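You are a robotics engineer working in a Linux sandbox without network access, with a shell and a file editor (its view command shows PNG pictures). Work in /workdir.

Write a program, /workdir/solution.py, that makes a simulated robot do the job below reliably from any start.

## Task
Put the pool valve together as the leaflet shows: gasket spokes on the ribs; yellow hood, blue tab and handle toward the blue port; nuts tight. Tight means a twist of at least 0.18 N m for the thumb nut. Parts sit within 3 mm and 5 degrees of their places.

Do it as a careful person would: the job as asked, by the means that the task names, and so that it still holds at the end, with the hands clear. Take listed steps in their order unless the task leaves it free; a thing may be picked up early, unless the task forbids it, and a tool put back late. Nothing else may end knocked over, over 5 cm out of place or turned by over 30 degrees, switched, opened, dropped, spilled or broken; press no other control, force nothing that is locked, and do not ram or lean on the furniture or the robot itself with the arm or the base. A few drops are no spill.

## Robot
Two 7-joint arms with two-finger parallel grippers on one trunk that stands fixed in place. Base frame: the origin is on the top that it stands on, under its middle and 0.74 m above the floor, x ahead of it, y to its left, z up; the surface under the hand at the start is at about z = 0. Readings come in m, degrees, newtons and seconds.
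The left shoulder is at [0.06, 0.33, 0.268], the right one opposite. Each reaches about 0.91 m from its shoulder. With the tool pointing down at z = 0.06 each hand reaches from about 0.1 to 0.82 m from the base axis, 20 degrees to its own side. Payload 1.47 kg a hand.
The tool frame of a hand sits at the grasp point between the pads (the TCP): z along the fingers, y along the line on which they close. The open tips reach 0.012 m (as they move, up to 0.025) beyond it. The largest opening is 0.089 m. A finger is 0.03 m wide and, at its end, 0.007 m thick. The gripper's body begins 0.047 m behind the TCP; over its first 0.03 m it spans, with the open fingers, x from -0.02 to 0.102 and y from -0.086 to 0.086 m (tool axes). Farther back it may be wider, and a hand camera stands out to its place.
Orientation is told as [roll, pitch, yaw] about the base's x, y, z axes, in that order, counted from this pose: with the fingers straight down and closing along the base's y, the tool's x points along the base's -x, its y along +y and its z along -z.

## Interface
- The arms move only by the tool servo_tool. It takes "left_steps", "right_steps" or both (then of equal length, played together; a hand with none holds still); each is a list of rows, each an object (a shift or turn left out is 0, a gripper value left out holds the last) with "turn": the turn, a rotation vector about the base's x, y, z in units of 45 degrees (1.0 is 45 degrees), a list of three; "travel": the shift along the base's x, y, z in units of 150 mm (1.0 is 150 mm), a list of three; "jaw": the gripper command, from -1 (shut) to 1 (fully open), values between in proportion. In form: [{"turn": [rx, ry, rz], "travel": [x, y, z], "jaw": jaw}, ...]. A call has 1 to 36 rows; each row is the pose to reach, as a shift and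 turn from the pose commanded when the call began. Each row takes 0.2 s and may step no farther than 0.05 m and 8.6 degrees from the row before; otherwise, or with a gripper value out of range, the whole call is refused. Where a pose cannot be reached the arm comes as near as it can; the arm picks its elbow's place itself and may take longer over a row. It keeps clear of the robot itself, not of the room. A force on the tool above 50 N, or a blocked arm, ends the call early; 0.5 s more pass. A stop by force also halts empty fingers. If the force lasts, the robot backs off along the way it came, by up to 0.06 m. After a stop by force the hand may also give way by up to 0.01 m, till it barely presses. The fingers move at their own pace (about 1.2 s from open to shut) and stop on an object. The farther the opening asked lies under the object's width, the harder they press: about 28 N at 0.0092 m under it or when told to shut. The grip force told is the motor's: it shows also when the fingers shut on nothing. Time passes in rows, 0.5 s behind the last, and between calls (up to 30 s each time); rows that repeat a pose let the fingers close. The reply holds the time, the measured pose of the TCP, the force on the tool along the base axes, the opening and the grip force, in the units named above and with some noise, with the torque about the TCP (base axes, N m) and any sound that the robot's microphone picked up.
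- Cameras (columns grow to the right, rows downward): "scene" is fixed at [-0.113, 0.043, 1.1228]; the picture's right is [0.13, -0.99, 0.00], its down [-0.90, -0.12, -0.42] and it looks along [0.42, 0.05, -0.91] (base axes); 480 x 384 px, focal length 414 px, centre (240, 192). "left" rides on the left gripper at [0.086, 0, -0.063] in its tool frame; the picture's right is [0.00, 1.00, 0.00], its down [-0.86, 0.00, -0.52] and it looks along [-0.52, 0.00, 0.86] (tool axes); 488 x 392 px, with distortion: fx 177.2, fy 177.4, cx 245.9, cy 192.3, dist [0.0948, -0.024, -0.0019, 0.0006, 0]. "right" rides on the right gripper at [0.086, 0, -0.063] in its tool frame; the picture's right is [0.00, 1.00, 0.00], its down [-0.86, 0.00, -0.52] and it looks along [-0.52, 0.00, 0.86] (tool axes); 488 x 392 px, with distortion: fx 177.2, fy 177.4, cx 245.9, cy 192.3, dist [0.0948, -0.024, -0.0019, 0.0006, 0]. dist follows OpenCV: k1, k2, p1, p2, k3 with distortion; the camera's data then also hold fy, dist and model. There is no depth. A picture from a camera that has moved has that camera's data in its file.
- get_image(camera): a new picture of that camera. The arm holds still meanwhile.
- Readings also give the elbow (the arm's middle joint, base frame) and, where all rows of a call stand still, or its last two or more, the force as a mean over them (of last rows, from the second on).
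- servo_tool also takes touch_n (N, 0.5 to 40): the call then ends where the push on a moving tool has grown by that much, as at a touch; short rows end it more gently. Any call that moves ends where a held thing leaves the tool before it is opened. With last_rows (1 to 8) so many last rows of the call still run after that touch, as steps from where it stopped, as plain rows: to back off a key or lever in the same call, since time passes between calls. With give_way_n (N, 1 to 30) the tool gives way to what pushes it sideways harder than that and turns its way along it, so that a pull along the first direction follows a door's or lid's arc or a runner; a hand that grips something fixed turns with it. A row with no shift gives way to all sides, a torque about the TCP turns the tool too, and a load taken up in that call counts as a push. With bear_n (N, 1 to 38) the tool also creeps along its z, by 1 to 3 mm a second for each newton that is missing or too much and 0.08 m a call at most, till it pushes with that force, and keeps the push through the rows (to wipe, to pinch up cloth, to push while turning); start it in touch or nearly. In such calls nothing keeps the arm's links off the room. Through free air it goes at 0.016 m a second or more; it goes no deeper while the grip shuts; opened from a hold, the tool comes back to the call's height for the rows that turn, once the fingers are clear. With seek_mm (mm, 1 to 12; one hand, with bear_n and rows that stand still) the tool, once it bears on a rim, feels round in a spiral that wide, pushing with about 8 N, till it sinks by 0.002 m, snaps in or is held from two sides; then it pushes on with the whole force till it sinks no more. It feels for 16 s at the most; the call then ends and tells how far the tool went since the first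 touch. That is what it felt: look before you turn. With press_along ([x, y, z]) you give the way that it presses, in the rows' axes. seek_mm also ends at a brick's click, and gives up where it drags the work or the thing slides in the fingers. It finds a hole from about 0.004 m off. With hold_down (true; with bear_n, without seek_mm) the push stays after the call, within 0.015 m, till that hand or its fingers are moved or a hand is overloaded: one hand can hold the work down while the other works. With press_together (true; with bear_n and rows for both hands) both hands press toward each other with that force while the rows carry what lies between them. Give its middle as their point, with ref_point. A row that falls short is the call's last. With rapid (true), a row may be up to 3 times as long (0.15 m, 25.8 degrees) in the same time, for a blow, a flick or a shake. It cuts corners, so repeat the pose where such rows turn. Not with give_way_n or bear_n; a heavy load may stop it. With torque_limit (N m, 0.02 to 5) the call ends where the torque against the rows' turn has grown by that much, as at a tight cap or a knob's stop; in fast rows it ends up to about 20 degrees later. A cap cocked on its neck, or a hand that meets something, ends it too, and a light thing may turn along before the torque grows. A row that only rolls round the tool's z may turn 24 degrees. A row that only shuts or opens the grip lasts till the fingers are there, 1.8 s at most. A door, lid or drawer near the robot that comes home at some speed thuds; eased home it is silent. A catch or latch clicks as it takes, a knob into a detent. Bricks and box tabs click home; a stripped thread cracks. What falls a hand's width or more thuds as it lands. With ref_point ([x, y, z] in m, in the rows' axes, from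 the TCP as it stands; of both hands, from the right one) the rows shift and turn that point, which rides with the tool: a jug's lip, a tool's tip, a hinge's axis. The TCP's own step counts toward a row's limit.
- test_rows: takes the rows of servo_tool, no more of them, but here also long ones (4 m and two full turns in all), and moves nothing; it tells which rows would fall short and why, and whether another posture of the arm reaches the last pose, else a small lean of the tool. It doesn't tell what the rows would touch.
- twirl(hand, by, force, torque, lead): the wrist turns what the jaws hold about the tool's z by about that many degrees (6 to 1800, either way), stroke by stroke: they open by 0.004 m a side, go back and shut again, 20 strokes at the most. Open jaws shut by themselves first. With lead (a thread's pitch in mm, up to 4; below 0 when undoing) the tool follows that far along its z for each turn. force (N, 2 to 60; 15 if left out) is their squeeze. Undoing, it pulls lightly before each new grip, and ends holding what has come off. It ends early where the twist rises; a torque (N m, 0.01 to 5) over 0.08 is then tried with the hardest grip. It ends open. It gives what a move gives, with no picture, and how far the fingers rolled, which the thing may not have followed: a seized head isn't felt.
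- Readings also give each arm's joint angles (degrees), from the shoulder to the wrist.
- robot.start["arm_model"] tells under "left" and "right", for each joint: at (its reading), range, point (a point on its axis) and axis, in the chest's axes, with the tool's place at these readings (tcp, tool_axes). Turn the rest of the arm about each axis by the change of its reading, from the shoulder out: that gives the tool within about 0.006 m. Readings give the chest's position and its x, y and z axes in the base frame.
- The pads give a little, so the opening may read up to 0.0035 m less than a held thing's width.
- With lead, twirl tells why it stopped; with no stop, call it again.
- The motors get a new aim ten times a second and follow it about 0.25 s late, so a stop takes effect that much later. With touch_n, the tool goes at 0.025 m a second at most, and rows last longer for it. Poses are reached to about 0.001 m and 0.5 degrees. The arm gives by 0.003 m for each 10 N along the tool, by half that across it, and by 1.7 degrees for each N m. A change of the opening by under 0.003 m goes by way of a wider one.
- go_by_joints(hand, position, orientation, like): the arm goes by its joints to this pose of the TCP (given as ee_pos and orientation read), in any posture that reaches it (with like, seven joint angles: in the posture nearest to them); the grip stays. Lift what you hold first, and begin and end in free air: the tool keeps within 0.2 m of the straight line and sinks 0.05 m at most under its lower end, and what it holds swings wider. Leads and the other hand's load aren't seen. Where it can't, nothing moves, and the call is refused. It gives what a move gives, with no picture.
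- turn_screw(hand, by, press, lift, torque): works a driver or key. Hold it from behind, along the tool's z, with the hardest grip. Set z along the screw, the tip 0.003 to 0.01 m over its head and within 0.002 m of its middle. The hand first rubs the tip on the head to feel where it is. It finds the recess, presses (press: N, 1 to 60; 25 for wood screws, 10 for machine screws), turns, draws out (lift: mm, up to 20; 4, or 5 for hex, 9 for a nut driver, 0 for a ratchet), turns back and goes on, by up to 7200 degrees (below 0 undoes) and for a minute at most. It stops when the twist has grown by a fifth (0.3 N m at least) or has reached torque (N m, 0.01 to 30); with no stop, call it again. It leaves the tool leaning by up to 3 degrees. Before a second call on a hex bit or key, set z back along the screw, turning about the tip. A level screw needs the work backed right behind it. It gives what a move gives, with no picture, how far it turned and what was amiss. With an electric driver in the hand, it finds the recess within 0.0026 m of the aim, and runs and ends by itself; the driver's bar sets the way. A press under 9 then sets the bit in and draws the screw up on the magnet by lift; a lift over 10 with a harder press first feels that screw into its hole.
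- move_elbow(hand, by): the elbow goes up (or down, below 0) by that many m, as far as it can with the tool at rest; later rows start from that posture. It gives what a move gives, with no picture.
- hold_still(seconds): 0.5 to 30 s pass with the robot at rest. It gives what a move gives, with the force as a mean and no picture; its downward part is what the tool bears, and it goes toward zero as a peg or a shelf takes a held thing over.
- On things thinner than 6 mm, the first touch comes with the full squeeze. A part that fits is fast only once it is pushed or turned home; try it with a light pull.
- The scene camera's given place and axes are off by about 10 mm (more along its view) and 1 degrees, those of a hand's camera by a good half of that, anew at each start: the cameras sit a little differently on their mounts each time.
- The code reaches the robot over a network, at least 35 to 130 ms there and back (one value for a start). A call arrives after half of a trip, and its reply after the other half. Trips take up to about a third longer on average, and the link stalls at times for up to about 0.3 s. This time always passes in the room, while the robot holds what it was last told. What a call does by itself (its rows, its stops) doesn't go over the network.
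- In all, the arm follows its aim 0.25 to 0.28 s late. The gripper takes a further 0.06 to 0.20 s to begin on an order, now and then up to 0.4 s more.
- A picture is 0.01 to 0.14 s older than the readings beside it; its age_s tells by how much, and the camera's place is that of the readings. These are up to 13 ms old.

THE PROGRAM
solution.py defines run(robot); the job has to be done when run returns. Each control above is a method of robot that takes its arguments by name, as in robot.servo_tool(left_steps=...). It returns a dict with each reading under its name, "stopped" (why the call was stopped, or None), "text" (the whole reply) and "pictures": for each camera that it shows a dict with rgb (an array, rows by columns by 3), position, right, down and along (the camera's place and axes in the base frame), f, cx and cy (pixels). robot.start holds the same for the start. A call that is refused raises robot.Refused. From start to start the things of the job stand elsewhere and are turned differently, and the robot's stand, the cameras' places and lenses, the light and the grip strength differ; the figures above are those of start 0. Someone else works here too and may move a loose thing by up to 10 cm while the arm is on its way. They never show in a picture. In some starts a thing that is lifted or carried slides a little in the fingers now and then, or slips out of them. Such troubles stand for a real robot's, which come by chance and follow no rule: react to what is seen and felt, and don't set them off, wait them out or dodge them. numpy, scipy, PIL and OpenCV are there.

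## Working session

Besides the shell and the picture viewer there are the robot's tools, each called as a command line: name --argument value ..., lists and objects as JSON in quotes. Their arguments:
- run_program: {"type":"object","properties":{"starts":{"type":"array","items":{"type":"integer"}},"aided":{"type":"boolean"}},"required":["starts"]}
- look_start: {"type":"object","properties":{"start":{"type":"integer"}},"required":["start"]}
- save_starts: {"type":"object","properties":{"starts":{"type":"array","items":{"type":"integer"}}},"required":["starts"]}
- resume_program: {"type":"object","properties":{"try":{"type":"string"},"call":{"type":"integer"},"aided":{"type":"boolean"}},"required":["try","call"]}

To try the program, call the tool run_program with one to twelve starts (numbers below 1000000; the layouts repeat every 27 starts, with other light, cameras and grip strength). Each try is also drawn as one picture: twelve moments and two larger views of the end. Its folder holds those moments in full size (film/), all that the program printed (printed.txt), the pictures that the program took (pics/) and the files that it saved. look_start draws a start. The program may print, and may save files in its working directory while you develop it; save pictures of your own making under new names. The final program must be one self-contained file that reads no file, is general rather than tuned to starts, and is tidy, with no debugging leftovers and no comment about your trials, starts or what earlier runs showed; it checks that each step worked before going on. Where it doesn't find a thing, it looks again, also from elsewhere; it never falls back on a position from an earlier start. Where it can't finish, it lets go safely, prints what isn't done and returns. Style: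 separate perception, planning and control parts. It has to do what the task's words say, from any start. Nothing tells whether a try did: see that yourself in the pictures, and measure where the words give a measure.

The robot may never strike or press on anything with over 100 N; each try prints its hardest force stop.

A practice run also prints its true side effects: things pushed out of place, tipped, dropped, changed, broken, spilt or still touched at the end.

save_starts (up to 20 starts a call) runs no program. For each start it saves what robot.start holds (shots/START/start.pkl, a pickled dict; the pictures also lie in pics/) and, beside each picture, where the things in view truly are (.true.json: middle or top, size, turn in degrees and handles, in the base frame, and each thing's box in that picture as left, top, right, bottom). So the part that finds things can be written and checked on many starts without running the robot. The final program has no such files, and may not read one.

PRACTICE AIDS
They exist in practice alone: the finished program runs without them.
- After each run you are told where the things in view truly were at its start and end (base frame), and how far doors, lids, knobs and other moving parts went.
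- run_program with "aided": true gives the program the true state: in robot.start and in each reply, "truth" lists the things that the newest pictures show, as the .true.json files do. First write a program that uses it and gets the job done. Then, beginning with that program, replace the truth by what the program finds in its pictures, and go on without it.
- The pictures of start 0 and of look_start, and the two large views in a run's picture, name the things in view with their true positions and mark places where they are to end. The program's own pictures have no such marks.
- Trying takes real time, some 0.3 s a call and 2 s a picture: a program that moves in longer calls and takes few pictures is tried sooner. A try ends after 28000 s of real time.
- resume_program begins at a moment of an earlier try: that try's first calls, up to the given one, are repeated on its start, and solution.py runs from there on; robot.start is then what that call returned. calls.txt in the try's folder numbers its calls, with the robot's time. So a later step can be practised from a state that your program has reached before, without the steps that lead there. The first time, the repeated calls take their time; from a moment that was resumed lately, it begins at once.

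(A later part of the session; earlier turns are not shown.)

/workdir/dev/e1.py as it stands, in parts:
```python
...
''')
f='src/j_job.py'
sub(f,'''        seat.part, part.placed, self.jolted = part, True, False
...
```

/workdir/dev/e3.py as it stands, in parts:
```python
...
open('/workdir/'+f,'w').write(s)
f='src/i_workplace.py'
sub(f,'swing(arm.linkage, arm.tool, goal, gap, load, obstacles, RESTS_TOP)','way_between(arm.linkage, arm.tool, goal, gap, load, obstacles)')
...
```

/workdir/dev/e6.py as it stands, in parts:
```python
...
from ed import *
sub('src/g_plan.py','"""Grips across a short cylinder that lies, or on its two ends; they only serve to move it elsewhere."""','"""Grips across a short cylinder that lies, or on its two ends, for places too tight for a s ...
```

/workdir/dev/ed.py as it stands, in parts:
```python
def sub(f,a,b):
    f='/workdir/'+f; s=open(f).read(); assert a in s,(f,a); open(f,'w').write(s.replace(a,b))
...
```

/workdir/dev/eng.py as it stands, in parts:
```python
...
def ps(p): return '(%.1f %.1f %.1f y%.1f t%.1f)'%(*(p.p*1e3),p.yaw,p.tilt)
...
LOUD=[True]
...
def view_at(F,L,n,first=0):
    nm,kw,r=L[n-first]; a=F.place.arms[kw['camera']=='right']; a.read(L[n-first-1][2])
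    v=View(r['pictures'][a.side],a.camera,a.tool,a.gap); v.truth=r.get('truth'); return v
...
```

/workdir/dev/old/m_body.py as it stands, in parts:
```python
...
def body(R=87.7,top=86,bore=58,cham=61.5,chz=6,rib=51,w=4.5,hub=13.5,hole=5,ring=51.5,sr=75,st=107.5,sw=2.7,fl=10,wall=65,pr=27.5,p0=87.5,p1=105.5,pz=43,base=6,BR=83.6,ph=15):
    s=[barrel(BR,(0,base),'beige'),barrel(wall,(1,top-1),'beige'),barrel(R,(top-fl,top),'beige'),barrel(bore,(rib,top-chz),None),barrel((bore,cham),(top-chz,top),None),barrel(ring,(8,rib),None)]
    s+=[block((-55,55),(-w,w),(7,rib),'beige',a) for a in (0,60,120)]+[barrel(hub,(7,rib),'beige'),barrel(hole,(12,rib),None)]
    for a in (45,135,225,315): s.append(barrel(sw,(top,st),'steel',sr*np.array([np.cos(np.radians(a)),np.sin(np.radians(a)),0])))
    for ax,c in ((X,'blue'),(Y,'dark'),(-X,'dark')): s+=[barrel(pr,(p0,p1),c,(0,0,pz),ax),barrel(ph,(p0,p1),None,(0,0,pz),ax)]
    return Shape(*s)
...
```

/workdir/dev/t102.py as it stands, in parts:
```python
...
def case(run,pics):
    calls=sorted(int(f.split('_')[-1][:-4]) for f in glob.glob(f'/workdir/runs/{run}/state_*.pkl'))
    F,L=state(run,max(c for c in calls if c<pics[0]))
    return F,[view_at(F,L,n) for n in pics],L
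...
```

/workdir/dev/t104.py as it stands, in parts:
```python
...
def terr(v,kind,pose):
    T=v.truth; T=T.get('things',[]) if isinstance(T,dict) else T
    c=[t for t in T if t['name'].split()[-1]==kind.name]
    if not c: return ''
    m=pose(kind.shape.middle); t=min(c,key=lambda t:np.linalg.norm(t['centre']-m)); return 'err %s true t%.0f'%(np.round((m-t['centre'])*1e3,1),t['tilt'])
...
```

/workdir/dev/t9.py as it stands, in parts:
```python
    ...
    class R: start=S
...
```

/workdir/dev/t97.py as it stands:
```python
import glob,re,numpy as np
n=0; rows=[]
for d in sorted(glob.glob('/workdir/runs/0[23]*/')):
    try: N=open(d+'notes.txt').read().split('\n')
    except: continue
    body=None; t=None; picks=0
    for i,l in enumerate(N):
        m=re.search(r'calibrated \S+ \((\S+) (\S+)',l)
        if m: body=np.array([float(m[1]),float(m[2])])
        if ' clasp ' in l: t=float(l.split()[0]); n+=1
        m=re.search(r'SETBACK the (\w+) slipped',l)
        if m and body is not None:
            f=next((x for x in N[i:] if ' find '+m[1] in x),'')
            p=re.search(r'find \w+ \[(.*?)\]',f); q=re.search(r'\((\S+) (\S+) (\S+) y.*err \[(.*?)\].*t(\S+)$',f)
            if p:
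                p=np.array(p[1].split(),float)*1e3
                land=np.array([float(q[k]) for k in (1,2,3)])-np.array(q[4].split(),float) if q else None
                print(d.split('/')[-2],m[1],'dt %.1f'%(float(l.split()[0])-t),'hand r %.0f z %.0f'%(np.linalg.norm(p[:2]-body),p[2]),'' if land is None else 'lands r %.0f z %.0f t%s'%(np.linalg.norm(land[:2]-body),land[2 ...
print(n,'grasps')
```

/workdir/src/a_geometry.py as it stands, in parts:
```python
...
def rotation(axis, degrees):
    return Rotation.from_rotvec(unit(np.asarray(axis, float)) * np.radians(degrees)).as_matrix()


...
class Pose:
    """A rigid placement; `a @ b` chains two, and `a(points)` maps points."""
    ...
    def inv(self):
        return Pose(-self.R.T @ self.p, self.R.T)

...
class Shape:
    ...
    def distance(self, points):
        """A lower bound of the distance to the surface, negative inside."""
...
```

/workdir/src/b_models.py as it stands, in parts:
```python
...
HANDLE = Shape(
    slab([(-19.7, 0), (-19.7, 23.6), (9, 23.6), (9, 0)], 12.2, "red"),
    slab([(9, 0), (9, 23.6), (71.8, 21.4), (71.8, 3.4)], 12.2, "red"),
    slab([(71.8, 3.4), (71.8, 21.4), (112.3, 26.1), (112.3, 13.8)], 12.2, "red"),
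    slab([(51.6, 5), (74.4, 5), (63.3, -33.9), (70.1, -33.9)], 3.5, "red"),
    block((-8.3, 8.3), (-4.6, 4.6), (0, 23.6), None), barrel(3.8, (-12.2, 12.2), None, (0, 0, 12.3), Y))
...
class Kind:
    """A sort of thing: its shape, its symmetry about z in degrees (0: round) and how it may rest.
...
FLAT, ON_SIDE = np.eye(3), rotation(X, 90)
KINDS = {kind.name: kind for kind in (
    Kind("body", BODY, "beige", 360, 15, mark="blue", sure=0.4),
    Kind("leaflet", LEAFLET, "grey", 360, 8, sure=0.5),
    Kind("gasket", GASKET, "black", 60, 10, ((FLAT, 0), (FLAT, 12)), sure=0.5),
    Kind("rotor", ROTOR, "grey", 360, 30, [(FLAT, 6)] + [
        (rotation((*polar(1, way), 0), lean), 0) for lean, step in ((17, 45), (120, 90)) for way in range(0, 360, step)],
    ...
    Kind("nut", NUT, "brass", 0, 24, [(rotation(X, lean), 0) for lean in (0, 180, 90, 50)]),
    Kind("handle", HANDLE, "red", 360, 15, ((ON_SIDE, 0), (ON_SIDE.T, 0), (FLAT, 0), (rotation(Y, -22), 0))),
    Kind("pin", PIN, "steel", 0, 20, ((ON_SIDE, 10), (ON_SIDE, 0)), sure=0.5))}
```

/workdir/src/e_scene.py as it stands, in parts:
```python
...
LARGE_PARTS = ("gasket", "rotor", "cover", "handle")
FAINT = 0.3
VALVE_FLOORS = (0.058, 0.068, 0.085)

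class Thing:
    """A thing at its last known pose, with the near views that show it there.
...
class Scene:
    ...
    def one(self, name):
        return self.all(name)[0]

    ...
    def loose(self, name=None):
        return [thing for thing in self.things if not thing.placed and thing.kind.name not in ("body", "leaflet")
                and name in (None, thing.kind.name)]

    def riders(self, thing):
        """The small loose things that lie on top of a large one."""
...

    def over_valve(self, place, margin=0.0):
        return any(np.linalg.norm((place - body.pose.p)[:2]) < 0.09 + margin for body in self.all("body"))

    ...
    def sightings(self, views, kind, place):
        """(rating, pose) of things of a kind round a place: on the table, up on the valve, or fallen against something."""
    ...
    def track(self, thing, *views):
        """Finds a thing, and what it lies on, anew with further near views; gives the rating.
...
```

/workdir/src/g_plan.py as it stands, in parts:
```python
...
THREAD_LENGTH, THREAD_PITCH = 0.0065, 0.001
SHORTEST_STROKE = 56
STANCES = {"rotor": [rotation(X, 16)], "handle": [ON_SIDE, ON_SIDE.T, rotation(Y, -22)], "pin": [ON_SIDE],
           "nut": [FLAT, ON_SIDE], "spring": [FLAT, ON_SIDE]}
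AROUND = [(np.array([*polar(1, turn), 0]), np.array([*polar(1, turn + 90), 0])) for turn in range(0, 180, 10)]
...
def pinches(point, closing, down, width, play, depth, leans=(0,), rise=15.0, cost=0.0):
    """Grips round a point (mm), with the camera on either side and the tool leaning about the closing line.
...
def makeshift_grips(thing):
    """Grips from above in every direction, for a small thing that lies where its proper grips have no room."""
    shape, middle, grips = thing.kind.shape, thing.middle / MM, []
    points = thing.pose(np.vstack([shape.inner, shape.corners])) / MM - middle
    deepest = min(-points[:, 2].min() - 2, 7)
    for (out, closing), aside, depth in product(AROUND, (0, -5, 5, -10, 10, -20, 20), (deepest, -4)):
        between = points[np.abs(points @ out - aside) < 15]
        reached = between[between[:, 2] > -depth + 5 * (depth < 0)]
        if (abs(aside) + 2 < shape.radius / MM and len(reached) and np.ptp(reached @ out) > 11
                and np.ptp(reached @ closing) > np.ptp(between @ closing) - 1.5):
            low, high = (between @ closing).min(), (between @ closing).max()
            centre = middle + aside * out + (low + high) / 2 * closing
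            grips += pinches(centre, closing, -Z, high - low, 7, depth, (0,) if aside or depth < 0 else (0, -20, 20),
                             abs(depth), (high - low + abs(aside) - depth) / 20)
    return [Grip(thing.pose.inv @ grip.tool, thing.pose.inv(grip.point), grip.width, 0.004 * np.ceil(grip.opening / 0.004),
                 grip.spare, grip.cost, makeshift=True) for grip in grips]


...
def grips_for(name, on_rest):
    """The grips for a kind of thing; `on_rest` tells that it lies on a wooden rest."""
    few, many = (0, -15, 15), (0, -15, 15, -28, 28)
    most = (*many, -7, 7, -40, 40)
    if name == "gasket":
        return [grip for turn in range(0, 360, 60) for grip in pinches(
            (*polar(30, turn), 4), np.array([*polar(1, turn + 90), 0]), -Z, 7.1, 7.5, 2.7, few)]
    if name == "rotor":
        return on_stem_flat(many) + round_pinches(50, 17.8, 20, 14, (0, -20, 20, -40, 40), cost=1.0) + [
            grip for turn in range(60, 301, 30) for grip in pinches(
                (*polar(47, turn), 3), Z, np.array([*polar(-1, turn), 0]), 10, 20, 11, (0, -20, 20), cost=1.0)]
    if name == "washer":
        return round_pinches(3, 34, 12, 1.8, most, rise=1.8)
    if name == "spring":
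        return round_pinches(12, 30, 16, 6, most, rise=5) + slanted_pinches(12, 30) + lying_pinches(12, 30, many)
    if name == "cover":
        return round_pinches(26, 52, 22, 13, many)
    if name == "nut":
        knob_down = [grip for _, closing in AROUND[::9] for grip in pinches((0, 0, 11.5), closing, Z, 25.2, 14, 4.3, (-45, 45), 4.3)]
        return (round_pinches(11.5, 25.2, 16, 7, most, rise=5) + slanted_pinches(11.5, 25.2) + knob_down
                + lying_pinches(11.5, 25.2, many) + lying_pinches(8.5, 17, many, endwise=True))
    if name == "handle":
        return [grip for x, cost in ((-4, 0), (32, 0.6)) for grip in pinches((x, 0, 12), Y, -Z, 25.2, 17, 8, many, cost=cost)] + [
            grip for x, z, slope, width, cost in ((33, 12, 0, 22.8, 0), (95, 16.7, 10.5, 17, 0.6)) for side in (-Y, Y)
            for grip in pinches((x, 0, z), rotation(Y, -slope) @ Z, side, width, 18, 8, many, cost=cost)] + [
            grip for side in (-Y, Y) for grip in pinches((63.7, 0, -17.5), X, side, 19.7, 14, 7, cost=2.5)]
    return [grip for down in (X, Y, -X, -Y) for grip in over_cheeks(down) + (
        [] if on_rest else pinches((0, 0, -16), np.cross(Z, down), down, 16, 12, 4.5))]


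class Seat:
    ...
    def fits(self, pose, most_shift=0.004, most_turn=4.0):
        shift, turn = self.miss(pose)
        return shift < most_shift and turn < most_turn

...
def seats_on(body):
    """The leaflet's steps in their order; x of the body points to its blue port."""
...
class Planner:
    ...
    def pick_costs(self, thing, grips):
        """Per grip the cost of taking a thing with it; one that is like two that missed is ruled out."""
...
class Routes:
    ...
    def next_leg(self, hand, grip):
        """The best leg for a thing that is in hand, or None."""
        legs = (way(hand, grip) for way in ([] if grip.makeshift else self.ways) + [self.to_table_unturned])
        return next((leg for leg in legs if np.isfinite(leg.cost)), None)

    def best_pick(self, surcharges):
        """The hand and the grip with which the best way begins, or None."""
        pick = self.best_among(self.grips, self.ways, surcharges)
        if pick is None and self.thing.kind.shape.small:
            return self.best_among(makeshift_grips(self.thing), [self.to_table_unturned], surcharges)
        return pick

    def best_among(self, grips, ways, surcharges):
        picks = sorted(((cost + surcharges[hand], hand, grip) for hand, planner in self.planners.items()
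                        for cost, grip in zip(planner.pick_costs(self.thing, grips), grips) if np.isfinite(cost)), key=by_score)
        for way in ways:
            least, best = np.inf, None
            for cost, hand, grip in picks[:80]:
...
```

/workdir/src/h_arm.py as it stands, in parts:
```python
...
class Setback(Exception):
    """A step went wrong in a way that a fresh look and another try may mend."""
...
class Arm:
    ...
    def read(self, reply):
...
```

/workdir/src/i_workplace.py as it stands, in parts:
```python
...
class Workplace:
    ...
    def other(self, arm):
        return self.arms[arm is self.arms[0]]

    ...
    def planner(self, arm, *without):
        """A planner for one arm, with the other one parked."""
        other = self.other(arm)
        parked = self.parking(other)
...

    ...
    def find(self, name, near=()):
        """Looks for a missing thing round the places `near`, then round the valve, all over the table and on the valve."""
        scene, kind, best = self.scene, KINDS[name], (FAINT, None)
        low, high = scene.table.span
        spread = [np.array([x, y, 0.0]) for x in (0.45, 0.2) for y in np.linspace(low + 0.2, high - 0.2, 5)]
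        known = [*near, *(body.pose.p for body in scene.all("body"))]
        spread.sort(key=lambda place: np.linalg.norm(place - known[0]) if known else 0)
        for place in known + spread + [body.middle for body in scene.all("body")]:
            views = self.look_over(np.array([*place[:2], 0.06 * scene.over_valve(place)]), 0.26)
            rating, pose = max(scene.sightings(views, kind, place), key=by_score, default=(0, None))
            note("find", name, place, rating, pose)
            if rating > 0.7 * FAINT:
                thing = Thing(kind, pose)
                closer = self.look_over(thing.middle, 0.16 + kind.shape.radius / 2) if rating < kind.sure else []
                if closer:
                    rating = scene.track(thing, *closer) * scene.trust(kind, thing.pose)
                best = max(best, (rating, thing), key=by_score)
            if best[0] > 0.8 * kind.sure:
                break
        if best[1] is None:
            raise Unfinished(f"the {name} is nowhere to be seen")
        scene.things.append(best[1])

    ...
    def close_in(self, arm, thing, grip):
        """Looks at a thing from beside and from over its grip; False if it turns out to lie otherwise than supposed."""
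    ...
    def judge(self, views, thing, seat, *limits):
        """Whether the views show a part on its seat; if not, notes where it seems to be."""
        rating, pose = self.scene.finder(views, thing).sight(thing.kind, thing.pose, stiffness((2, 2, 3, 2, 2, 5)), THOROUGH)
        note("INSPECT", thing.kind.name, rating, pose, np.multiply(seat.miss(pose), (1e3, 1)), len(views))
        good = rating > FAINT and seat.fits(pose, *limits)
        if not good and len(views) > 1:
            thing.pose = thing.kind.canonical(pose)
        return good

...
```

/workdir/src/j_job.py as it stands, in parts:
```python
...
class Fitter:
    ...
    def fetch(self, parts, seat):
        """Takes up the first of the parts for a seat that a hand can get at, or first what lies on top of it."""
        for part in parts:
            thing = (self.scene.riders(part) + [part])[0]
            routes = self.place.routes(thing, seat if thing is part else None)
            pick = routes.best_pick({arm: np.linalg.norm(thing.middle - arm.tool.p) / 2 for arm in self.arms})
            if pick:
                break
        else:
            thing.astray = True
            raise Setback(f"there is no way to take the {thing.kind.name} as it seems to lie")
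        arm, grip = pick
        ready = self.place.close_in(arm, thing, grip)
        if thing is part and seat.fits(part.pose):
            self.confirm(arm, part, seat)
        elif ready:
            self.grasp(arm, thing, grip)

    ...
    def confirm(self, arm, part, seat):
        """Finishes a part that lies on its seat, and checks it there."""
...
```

View /workdir/o.png

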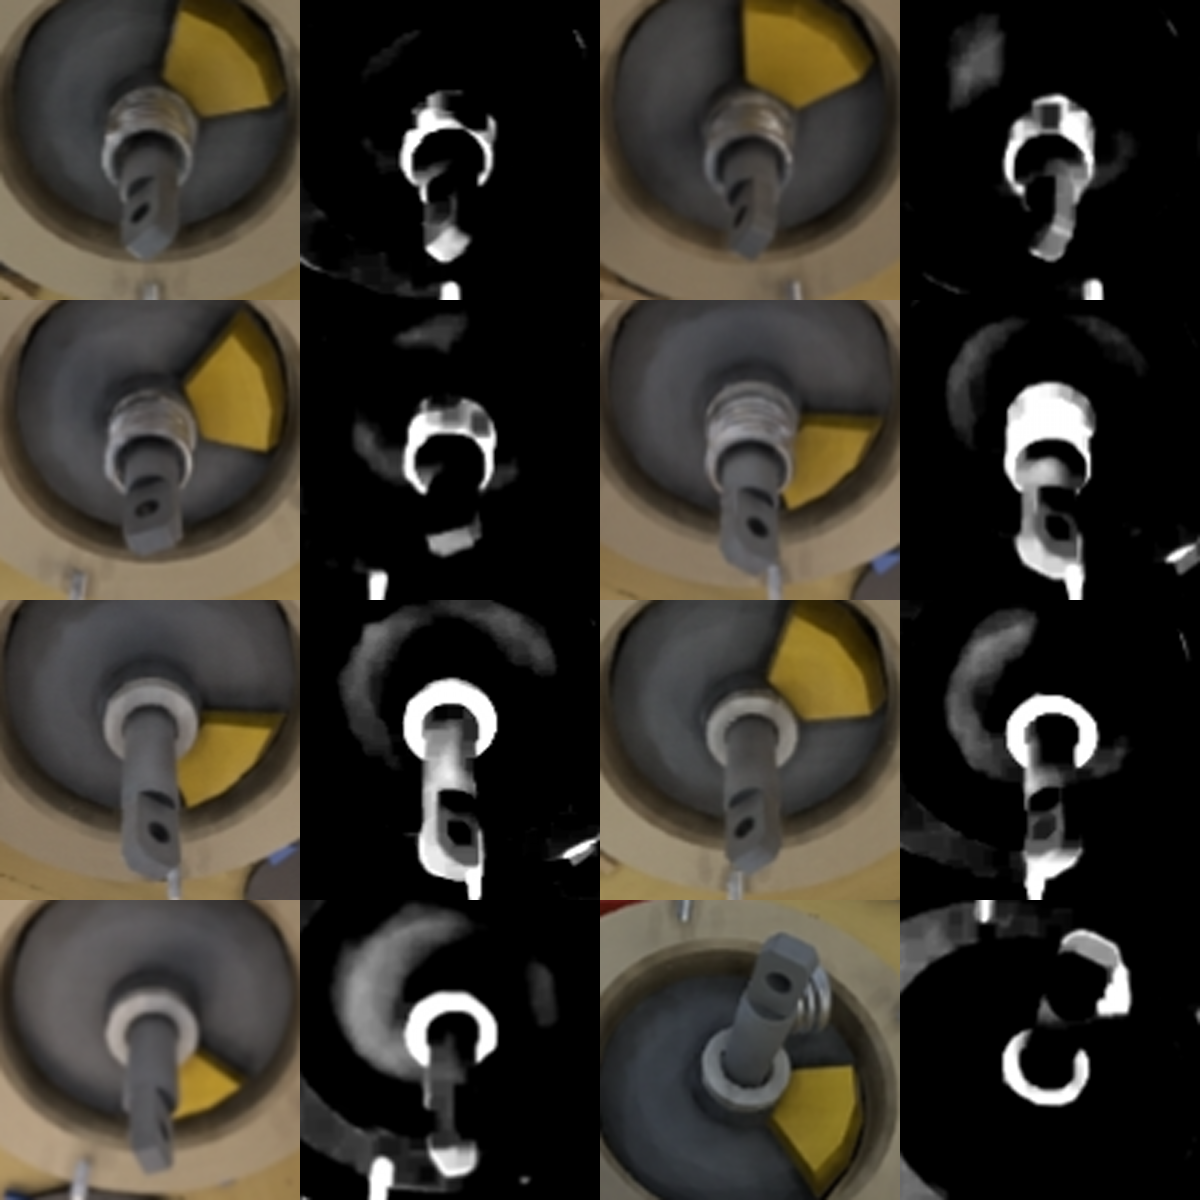

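```bash
cd /workdir && cat > /tmp/e.py <<'EOF'
import sys; sys.path.append('dev')
from ed import sub
sub('src/e_scene.py','FAINT = 0.3\n','FAINT, FAINTEST = 0.3, 0.21\n')
sub('src/i_workplace.py','rating > 0.7 * FAINT','rating > FAINTEST')
sub('src/i_workplace.py','good = rating > FAINT and','good = rating > FAINTEST and')
sub('src/b_models.py','''    Kind("handle", HANDLE, "red", 360, 15, ((ON_SIDE, 0), (ON_SIDE.T, 0), (FLAT, 0), (rotation(Y, -22), 0))),
''','''    Kind("handle", HANDLE, "red", 360, 15, [(rotation(X, lean), 0) for lean in (90, -90, 0, 180)] + [(rotation(Y, -22), 0)]),
''')
sub('src/g_plan.py','''            grip for side in (-Y, Y) for grip in pinches((63.7, 0, -17.5), X, side, 19.7, 14, 7, cost=2.5)]
''','''            grip for side in (-Y, Y) for grip in pinches((63.7, 0, -17.5), X, side, 19.7, 14, 7, cost=2.5)] + [
            grip for x in (-4, 32, 85) for grip in pinches((x, 0, 12), Y, Z, 25.2, 17, 7, (0, -30, 30, -45, 45), 7, 1.0)]
''')
EOF
python3 /tmp/e.py; cat dev/t9.py; grep -n "FAULT drop handle" -A22 runs/035_start166/notes.txt | cut -c1-200
```

```text
from eng import *
import sys
LOUD[0]=False
def fake(n):
    S=pickle.load(open(f'/workdir/shots/{n}/start.pkl','rb'))
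    class R: start=S
    F=Fitter(R); sc=F.scene; T=all_truth(n)
    B=json.load(open('/workdir/dev/bodies.json')).get(str(n))
    if not B: return None
    sc.things.append(Thing(KINDS['body'],upright(B[0],B[1],0,-90)))
    wood=np.zeros(table_grid(WORK_AREA,MAP_STEP).shape[:2],bool); G=table_grid(WORK_AREA,MAP_STEP)
    for t in T:
        k=NAMES.get(t['name']); c=np.array(t['centre'])
        if not k:
            loc=(G-c)@rotation(Z,t['yaw']); wood|=(abs(loc[...,0])<t['size'][0]/2)&(abs(loc[...,1])<t['size'][1]/2); continue
        Rm=rotation(Z,t['yaw'])
        if k=='rotor': Rm=rotation((1,n%3-1,0),t['tilt'])@Rm
        if k=='handle': Rm=Rm@(ON_SIDE if n%2 else ON_SIDE.T) if t['tilt']>60 else Rm@rotation(Y,-t['tilt'])
        if k=='pin': Rm=Rm@ON_SIDE
        if k=='leaflet': Rm=Rm
        sc.things.append(Thing(KINDS[k],Pose(c-Rm@KINDS[k].shape.middle,Rm)))
    tb=sc.table=Table.__new__(Table); lo,hi=B[1]-0.66,B[1]+0.66; tb.span=(max(lo,-0.84),min(hi,0.84))
    tb.sides=ConvexHull([(0,tb.span[0]),(0,tb.span[1]),(0.74,tb.span[0]),(0.74,tb.span[1])]).equations
    tb.rest_distances=tb.clutter_distances=distance_map(wood)
    sc.fence_in(); return F
if __name__=='__main__':
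  for n in [int(a) for a in sys.argv[1:]] or range(27):
    F=fake(n)
    if not F: print(n,'no body'); continue
    sc=F.scene; out=[]; t0=time.time()
    for seat in seats_on(sc.one('body').pose):
        L=sc.loose(seat.kind.name)
        if not L: out.append(seat.kind.name[:3]+':?'); continue
        th=min(L,key=lambda t:np.linalg.norm(t.middle-seat.pose.p)); t1=time.time()
        rid=sc.riders(th)
        r=F.place.routes(th,seat); p=r.best_pick({a:0 for a in F.arms})
        if p is None: s='NONE'
        else:
            leg=r.next_leg(*p); tool=th.pose@p[1].tool
            s='%s%s%.0f/%.1f'%(p[0].side[0],'' if leg.seat else 'H' if leg.taken else 'T',180-tool.tilt,leg.cost)
        out.append('%s:%s%s%s'%(seat.kind.name[:3],s,'+rider' if rid else '','(%.0fs)'%(time.time()-t1) if time.time()-t1>2 else ''))
        th.pose=seat.pose; th.placed=True
    print(n,' '.join(out),flush=True)
388: 686.7 FAULT drop handle (326.1 225.3 244.0 y-36.8 t33.1) 0.08904 | err [-60.7  99.2  98.5] true y-26 t46
389- 688.0 SETBACK let go on purpose 
390- 692.6 travel right (394.7 -389.2 560.0 y-10.0 t175.0) [0.0016 0.2378] [ 52. -21. -39.  74. -17. 117.  17.] [-10. -14.   0.  75.  -0. 114.   0.] None 
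391- 695.9 travel left (363.7 181.2 225.4 y-83.1 t170.0) [0.0016 0.394 ] [ 41. -32. -18. 147.  -1.  58. -58.] [ 22. -30.  -1. 147.  10.  59. -67.] None 
392- 697.0   picture 376 left 
393- 700.9 travel left (377.4 213.3 225.4 y36.9 t170.0) [0.0006 0.2282] [ 12. -30.  12. 146.  -3.  58.  61.] [ 24. -30.   1. 147. -10.  59.  67.] None 
394- 702.1   picture 379 left 
395- 702.1 find handle [0.3613 0.2012 0.2255] 0.7863 (467.7 253.2 7.9 y-117.4 t13.6) | err [ -3.2  -4.7 -14.5] true y-116 t179
396- 702.1 choose handle (467.7 253.2 18.9 y-117.4 t13.6) to_seat 1.554 left (470.7 263.4 46.2 y62.6 t166.4) | err [-3.2 -4.7 -3.4] true y-116 t179
397- 706.6 travel left (474.0 281.9 124.0 y143.7 t166.4) [0.0012 0.3082] [ -7.   1.   8. 135.  18.  48. 131.] [  1.   0.  -0. 135.  18.  48. 131.] None 
398- 707.7   picture 382 left 
399- 711.0 travel left (473.6 279.6 114.3 y62.6 t166.4) [0.0019 0.4159] [ -5.   1.   7. 136.  19.  46.  52.] [  1.   2.  -0. 136.  19.  46.  51.] None 
400- 712.2   picture 385 left 
401- 712.2   track handle 0.6043 (480.9 253.5 12.2 y-114.8 t89.0) 2 | err [ 15.   -7.1 -16.5] true y-116 t179
402- 712.2 choose handle (480.9 253.5 12.4 y-114.8 t89.0) to_other_hand 4.07 left (456.5 228.6 29.9 y-114.8 t178.9) | err [ 15.   -7.1 -16.4] true y-116 t179
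403- 719.9 travel left (458.0 228.6 109.8 y-59.8 t178.9) [0.0008 0.3381] [  4.   0.  10. 138.  -0.  43. -46.] [ 14.   0.  -0. 138.   0.  43. -46.] None 
404- 721.0   picture 388 left 
405- 723.4 travel left (457.8 228.6 99.8 y-114.8 t178.9) [0.0014 0.2302] [   4.    1.   11.  139.    0.   41. -101.] [  14.    1.   -0.  139.    0.   41. -101.] None 
406- 724.5   picture 391 left 
407- 724.5   track handle 0.5786 (459.5 263.0 12.6 y-114.2 t92.2) 4 | err [-13.1   5.3 -15.9] true y-116 t179
408- 724.5 choose handle (459.5 263.0 13.3 y-114.2 t92.2) to_other_hand 3.433 left (457.5 227.8 30.1 y65.8 t177.8) | err [-13.1   5.3 -15.2] true y-116 t179
409- 738.6 travel left (460.6 227.2 110.1 y120.8 t177.8) [0.001  0.3279] [ -1.   1.  15. 136.   0.  45. 135.] [ 14.   1.  -0. 136.   0.  45. 135.] None 
410- 739.7   picture 395 left 
```

```bash
cd /workdir && for s in 161 159 163; do echo == $s; grep -n "FAULT\|find\|track\|SETBACK\|picture\|choose\|at grip" runs/035_start$s/notes.txt | awk '/FAULT drop/{c++} c>=1' | cut -c1-190 | tail -n +1 | awk '/FAULT drop/{n=0} n++<16'; done; python3 dev/t97.py | tail -40
```

```text
== 161
151: 301.2 FAULT drop washer (416.6 203.8 196.4 y-14.0 t0.7) 0.1324 | err [ -42.4 -112.2  196.4] true y56 t0
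152: 302.4 SETBACK let go on purpose 
154: 305.7   picture 156 left 
156: 310.6   picture 159 left 
157: 310.6 find washer [0.4166 0.2038 0.1994] 0.6005 (422.1 204.3 0.7 y1.5 t1.0) | err [0.2 0.3 0.7] true y47 t180
158: 310.6 SETBACK there is no way to take the washer as it seems to lie 
160: 318.8   picture 164 left 
162: 323.7   picture 167 left 
163: 323.7 find washer [0.4222 0.2043 0.0037] 0.4881 (422.3 204.3 0.8 y-11.9 t0.8) | err [0.3 0.3 0.8] true y47 t180
165: 330.0   picture 170 left 
167: 336.6   picture 173 left 
168: 336.6   track washer 0.5842 (422.2 204.1 0.0 y-1.3 t1.0) 2 | err [0.2 0.1 0. ] true y47 t180
170: 342.7   picture 176 left 
172: 347.7   picture 179 left 
173: 347.7 find washer [ 0.34    0.1001 -0.    ] 0.4585 (422.0 203.7 -0.3 y1.9 t0.7) | err [ 0.  -0.3 -0.3] true y47 t180
175: 353.6   picture 182 left 
== 159
314: 634.2 FAULT drop handle (340.1 100.9 181.7 y-90.0 t0.2) 0.04193 | err [-163.9   66.6  147.9] true y-58 t0
315: 635.3 SETBACK let go on purpose 
318: 644.1   picture 342 left 
320: 649.3   picture 345 left 
321: 649.3 find handle [0.3401 0.0546 0.1779] 0.8599 (473.7 -57.4 11.7 y-162.9 t89.9) | err [-0.4 -0.8 -0.8] true y-163 t90
322: 649.3 choose handle (473.7 -57.4 12.4 y-162.9 t89.9) to_other_hand 3.714 left (438.8 -55.6 29.9 y-162.9 t179.3) | err [-0.4 -0.8 -0. ] true y-163 t90
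324: 657.1   picture 348 left 
326: 667.1   picture 352 left 
327: 667.1   track handle 0.8696 (474.2 -57.7 11.6 y-162.3 t90.3) 2 | err [ 0.2 -1.5 -1.6] true y-163 t90
329: 673.6   at grip [0.24 1.33 0.25] None 
332: 684.8   picture 361 left 
338: 691.0   picture 364 left 
339: 692.3   picture 366 right 
345: 699.6   at grip [-0.3694  0.3803  0.0555] None 
349: 717.0   picture 378 right 
360: 730.2   picture 386 right 
373: 751.6 FAULT drop pin (355.7 48.7 204.2 y89.0 t91.3) 0.05618 | err [-136.5  318.6  186. ] true y-94 t90
374: 752.8 SETBACK let go on purpose 
377: 761.6   picture 405 left 
379: 766.8   picture 408 left 
380: 766.8 find pin [0.3635 0.0486 0.204 ] 0.6351 (391.7 21.5 9.3 y-170.9 t89.5) | err [ 0.5  0.2 -2.7] true y-176 t79
381: 766.8 SETBACK there is no way to take the pin as it seems to lie 
383: 774.1   picture 411 left 
385: 779.4   picture 414 left 
386: 779.4 find pin [0.3905 0.0292 0.0093] 0.5206 (391.6 20.7 9.7 y-170.5 t90.8) | err [ 0.3 -0.6 -2.4] true y-176 t79
387: 779.4 SETBACK there is no way to take the pin as it seems to lie 
389: 785.5   picture 417 left 
391: 790.6   picture 420 left 
392: 790.6 find pin [0.3903 0.0284 0.0096] 0.4031 (392.3 20.7 9.5 y-171.2 t91.6) | err [ 1.1 -0.6 -2.7] true y-176 t79
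393: 790.6 SETBACK there is no way to take the pin as it seems to lie 
395: 796.9   picture 423 left 
397: 802.0   picture 426 left 
== 163
140: 241.5 FAULT drop spring (392.7 37.8 197.6 y-37.3 t0.1) 0.0672 | err [-169.3 -278.2  197.6] true y75 t0
141: 242.5 SETBACK let go on purpose 
143: 245.9   picture 145 left 
145: 250.8   picture 148 left 
146: 250.8 find spring [0.3927 0.0378 0.2096] 0.4815 (393.5 -9.4 84.0 y-107.4 t90.8) | err [ 43.   38.2 -10.2] true y-162 t90
149: 261.8   picture 152 right 
151: 268.1   picture 155 right 
152: 268.1   track spring 0.2856 (375.5 6.1 85.7 y-28.3 t87.9) 2 | err [30.8 39.6 -7.9] true y-162 t90
155: 278.7   picture 159 left 
157: 283.6   picture 162 left 
158: 283.6 find spring [ 0.3401 -0.     -0.    ] 0 None 
161: 292.1   picture 166 right 
163: 297.0   picture 169 right 
164: 297.0 find spring [ 0.45  -0.002  0.   ] 0 None 
166: 301.7   picture 172 right 
168: 308.2   picture 177 right 
296: 529.8 FAULT drop nut (392.6 -60.0 139.8 y72.9 t0.2) 0.08559 | err [120.6 288.  139.3] true y37 t0
297: 530.8 SETBACK let go on purpose 
300: 541.3   picture 317 right 
302: 546.2   picture 320 right 
303: 546.2 find nut [ 0.3926 -0.06    0.1483] 0.566 (497.0 -132.2 12.0 y-0.4 t89.8) | err [-0.1  1.3  0. ] true y-6 t90
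305: 554.5   picture 323 right 
307: 559.4   picture 326 right 
308: 559.4   track nut 0.5895 (498.5 -131.9 12.5 y-5.1 t90.5) 2 | err [0.7 1.6 0.4] true y-6 t90
309: 559.4 choose nut (498.5 -131.9 12.8 y-5.1 t90.5) to_seat 10.2 right (496.4 -155.3 36.6 y84.9 t151.5) | err [0.7 1.6 0.7] true y-6 t90
311: 568.2   picture 329 right 
313: 572.1   picture 332 right 
314: 572.1   track nut 0.5866 (498.6 -132.3 12.2 y-6.2 t91.0) 4 | err [0.6 1.3 0. ] true y-6 t90
316: 584.0   at grip [ -1.71 -14.14  24.71] stopped in row 2 (right hand): the force on the tool changed by as much as was asked; the commanded pose now lies on the row's line, as far along 
317: 586.7 SETBACK the fingers missed the nut 
318: 589.2 choose nut (498.6 -132.3 12.9 y-6.2 t91.0) to_seat 11.54 right (495.4 -161.2 29.7 y83.8 t134.0) | err [0.6 1.3 0.7] true y-6 t90
320: 593.9   picture 341 right 
028_start68 pin dt 69.6 hand r 9 z 144 lands r 57 z 101 t90
028_start70 handle dt 5.5 hand r 166 z 305 lands r 260 z 12 t90
028_start76 rotor dt 1.6 hand r 446 z 115 lands r 468 z 16 t16
028_start76 nut dt 1.6 hand r 362 z 67 lands r 362 z 5 t47
028_start77 nut dt 5.1 hand r 79 z 168 lands r 218 z 0 t0
028_start78 nut dt 1.5 hand r 395 z 67 lands r 404 z 12 t90
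028_start78 nut dt 3.7 hand r 432 z 207 lands r 405 z 4 t90
028_start78 nut dt 5.1 hand r 81 z 206 lands r 261 z 0 t0
029_start85 rotor dt 3.5 hand r 141 z 191 lands r 188 z 16 t16
029_start85 nut dt 4.0 hand r 230 z 129 lands r 416 z 0 t0
029_start92 nut dt 1.6 hand r 203 z 66 lands r 236 z 18 t180
029_start92 nut dt 10.5 hand r 100 z 169 lands r 299 z 12 t90
030_start103 nut dt 4.4 hand r 123 z 166 lands r 77 z 101 t0
030_start103 handle dt 2.0 hand r 168 z 70 lands r 212 z 13 t90
030_start107 spring dt 3.6 hand r 296 z 191 lands r 325 z 0 t0
031_start119 cover dt 2.3 hand r 320 z 80 lands r 314 z 1 t0
031_start120 nut dt 4.0 hand r 286 z 166 lands r 541 z 9 t180
031_start120 pin dt 10.9 hand r 34 z 140 lands r 53 z 101 t90
031_start120 pin dt 1.2 hand r 56 z 116 lands r 45 z 101 t90
031_start133 nut dt 1.7 hand r 371 z 66 lands r 379 z 12 t90
031_start133 nut dt 5.0 hand r 185 z 207 lands r 335 z 0 t0
031_start133 nut dt 1.6 hand r 335 z 66 lands r 326 z 0 t0
032_start126 nut dt 3.7 hand r 115 z 166 lands r 251 z 2 t47
032_start128 gasket dt 5.3 hand r 26 z 143 lands r 60 z 99 t30
032_start130 washer dt 1.5 hand r 132 z 5 lands r 124 z 0 t0
032_start130 nut dt 1.5 hand r 380 z 66 lands r 380 z 0 t0
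032_start130 nut dt 1.6 hand r 359 z 66 lands r 358 z 1 t0
032_start132 nut dt 4.2 hand r 196 z 147 lands r 382 z 0 t0
032_start136 washer dt 4.3 hand r 285 z 184 lands r 441 z 0 t0
032_start137 washer dt 3.7 hand r 248 z 202 lands r 335 z 0 t0
033_start140 rotor dt 1.6 hand r 425 z 112 lands r 470 z 16 t16
033_start140 washer dt 1.5 hand r 217 z 61 lands r 219 z 0 t0
033_start146 cover dt 3.8 hand r 267 z 200 lands r 326 z 1 t0
034_start143 gasket dt 4.4 hand r 4 z 122 lands r 1 z 50 t0
034_start143 washer dt 12.4 hand r 0 z 104 lands r 1 z 78 t0
034_start147 washer dt 1.1 hand r 246 z 16 lands r 236 z 0 t0
034_start149 rotor dt 2.1 hand r 204 z 114 lands r 208 z 18 t17
034_start154 washer dt 4.4 hand r 0 z 186 lands r 106 z 0 t0
035_start159 nut dt 1.7 hand r 467 z 66 lands r 486 z 0 t0
1126 grasps
```

```bash
cd /workdir && (OPENBLAS_NUM_THREADS=1 python3 dev/t9.py $(seq 0 13) > /tmp/t9a.txt & OPENBLAS_NUM_THREADS=1 python3 dev/t9.py $(seq 14 26) > /tmp/t9b.txt; wait); cat /tmp/t9a.txt /tmp/t9b.txt > /tmp/t9_before.txt; cat > /tmp/e.py <<'EOF'
import sys; sys.path.append('dev')
from ed import sub
sub('src/g_plan.py','''        pick = self.best_among(self.grips, self.ways, surcharges)
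        if pick is None and self.thing.kind.shape.small:
            return self.best_among(makeshift_grips(self.thing), [self.to_table_unturned], surcharges)
        return pick

    def best_among(self, grips, ways, surcharges):
        picks = sorted(((cost + surcharges[hand], hand, grip) for hand, planner in self.planners.items()
                        for cost, grip in zip(planner.pick_costs(self.thing, grips), grips) if np.isfinite(cost)), key=by_score)
        for way in ways:
''','''        def picks(grips):
            return sorted(((cost + surcharges[hand], hand, grip) for hand, planner in self.planners.items()
                           for cost, grip in zip(planner.pick_costs(self.thing, grips), grips) if np.isfinite(cost)), key=by_score)

        proper, small = picks(self.grips), self.thing.kind.shape.small
        easy = [pick for pick in proper if pick[0] < (AWKWARD if small else np.inf)]
        best = self.best_among(easy, self.ways)
        if best is None and small:
            makeshift = [pick for pick in picks(makeshift_grips(self.thing)) if pick[0] < AWKWARD or len(proper) == len(easy)]
            best = self.best_among(makeshift, [self.to_table_unturned]) or self.best_among(proper[len(easy):], self.ways)
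        return best

    def best_among(self, picks, ways):
        for way in ways:
''')
sub('src/g_plan.py','''        """The hand and the grip with which the best way begins, or None."""
''','''        """The hand and the grip with which the best way begins, or None; a longer way beats an awkward grip on a small thing."""
''')
sub('src/g_plan.py','SHORTEST_STROKE = 56\n','SHORTEST_STROKE = 56\nAWKWARD = 7.0\n')
sub('src/g_plan.py','(0,) if aside or depth < 0 else (0, -20, 20),','(0,) if aside or depth < 0 else (0, -20, 20, -40, 40),')
sub('src/e_scene.py','''    def over_valve(self''','''    def neighbours(self, thing):
        """The loose things that leave no room for a finger beside a thing."""
        return [other for other in self.loose() if other is not thing
                and other.kind.shape.distance(other.pose.inv(thing.corners)).min() < 0.02]

    def over_valve(self''')
sub('src/j_job.py','''        """Takes up the first of the parts for a seat that a hand can get at, or first what lies on top of it."""
        for part in parts:
            thing = (self.scene.riders(part) + [part])[0]
            routes = self.place.routes(thing, seat if thing is part else None)
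            pick = routes.best_pick({arm: np.linalg.norm(thing.middle - arm.tool.p) / 2 for arm in self.arms})
            if pick:
                break
        else:
            thing.astray = True
            raise Setback(f"there is no way to take the {thing.kind.name} as it seems to lie")
        arm, grip = pick
        ready = self.place.close_in(arm, thing, grip)
        if thing is part and seat.fits(part.pose):
            self.confirm(arm, part, seat)
''','''        """Takes up the first of the parts for a seat that a hand can get at, or first what lies on it or hems it in."""
        tops = [(self.scene.riders(part) + [part])[0] for part in parts]
        for thing in tops + self.scene.neighbours(tops[0]):
            routes = self.place.routes(thing, seat if thing in parts else None)
            pick = routes.best_pick({arm: np.linalg.norm(thing.middle - arm.tool.p) / 2 for arm in self.arms})
            if pick:
                break
        else:
            tops[-1].astray = True
            raise Setback(f"there is no way to take the {tops[-1].kind.name} as it seems to lie")
        arm, grip = pick
        ready = self.place.close_in(arm, thing, grip)
        if thing in parts and seat.fits(thing.pose):
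            self.confirm(arm, thing, seat)
''')
EOF
python3 /tmp/e.py
cat > dev/t108.py <<'EOF'
exec(open('/workdir/dev/t104.py').read().split("C=[(")[0])
C=[('035_start161','washer',(156,159),[]),('035_start159','pin',(405,408),[]),('035_start163','nut',(317,320),[(323,326)]),('035_start166','handle',(376,379),[(382,385),(388,391)])]
for run,name,first,tracks in C:
    F,V,L=case(run,first); sc=F.scene; k=KINDS[name]; body=sc.one('body'); seat=[s for s in seats_on(body.pose) if s.kind is k][0]
    sc.things.remove(min(sc.loose(name),key=lambda t:np.linalg.norm(t.middle-seat.pose.p)))
    t=time.time(); r,p=max(sc.sightings(V,k,body.middle+(0.08,0,0)),key=by_score,default=(0,Pose())); print(run,name,'%.2f'%r,ps(p),terr(V[1],k,p),'%.1fs'%(time.time()-t))
    th=Thing(k,p); sc.things.append(th)
    for pics in tracks:
        V=[view_at(F,L,n) for n in pics]; th.views=[]; LOUD[0]=False; r=sc.track(th,*V); LOUD[0]=True; print('    track',pics,'%.2f'%r,ps(th.pose),terr(V[1],k,th.pose))
    for x in [th]+sc.neighbours(th):
        t=time.time(); R=F.place.routes(x,seat if x is th else None); pick=R.best_pick({a:0 for a in F.arms}); print('    pick',x.kind.name,pick and (pick[1].makeshift,pick[1].point),'%.1fs'%(time.time()-t))
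        if pick:
            leg=R.next_leg(*pick); print('     leg',leg.cost,ps(leg.goal),leg.taken and (leg.taken.point,leg.taken.tool.R[:,2]),pick[1].tool.R[:,2])
EOF
OPENBLAS_NUM_THREADS=1 python3 dev/t108.py
```

```text
035_start161 washer 0.60 (422.1 204.3 0.7 y-3.8 t1.0) err [0.2 0.3 0.7] true t180 0.5s
    pick washer None 1.3s
choose handle (518.7 178.3 13.7 y161.6 t89.0) table 0.05915 left (491.6 199.6 31.9 y-18.4 t178.0)
    pick handle (False, array([0.03, 0.  , 0.01])) 0.2s
     leg 0.009410193417385073 (548.1 506.5 12.2 y-150.0 t90.0) None [ 0. -1.  0.]
035_start159 pin 0.63 (391.7 21.6 9.1 y-170.7 t89.0) err [ 0.5  0.3 -2.8] true t79 8.0s
choose pin (391.7 21.6 9.1 y-170.7 t89.0) to_table_unturned 5.557 left (396.3 18.3 31.6 y-50.0 t140.0)
    pick pin (True, array([0.  , 0.  , 0.01])) 1.0s
     leg 1.0052705408997005 (177.2 22.7 8.3 y159.3 t89.0) None [ 0.33 -0.78  0.54]
035_start163 nut 0.57 (497.0 -132.1 12.1 y-0.5 t89.9) err [-0.1  1.4  0.1] true t90 3.2s
    track (323, 326) 0.59 (498.5 -131.9 12.7 y-5.3 t90.3) err [0.7 1.7 0.6] true t90
choose nut (498.5 -131.9 12.7 y-5.3 t90.3) table 6.101 right (497.4 -143.4 29.6 y84.7 t179.7)
    pick nut (False, array([0.  , 0.  , 0.01])) 6.1s
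     leg 0.0009695263913835674 (517.4 -55.7 12.6 y-60.0 t90.0) None [-0. -1.  0.]
035_start166 handle 0.87 (470.2 258.9 24.4 y-115.9 t178.8) err [0.  0.4 0.3] true t179 0.9s
    track (382, 385) 0.90 (470.4 258.2 24.8 y-115.2 t179.3) err [ 0.7 -0.6  0.2] true t179
    track (388, 391) 0.87 (470.5 258.5 24.5 y-115.2 t178.2) err [ 0.9 -0.4  0.2] true t179
choose handle (470.5 258.5 24.5 y-115.2 t178.2) to_other_hand 8.993 right (429.7 171.1 36.3 y63.9 t150.9)
    pick handle (False, array([0.09, 0.  , 0.01])) 5.5s
     leg 6.226558732885827 (460.0 120.0 130.0 y-90.0 t89.0) (array([-0.  ,  0.  ,  0.01]), array([-0.47,  0.  , -0.88])) [-0.5   0.    0.87]
```

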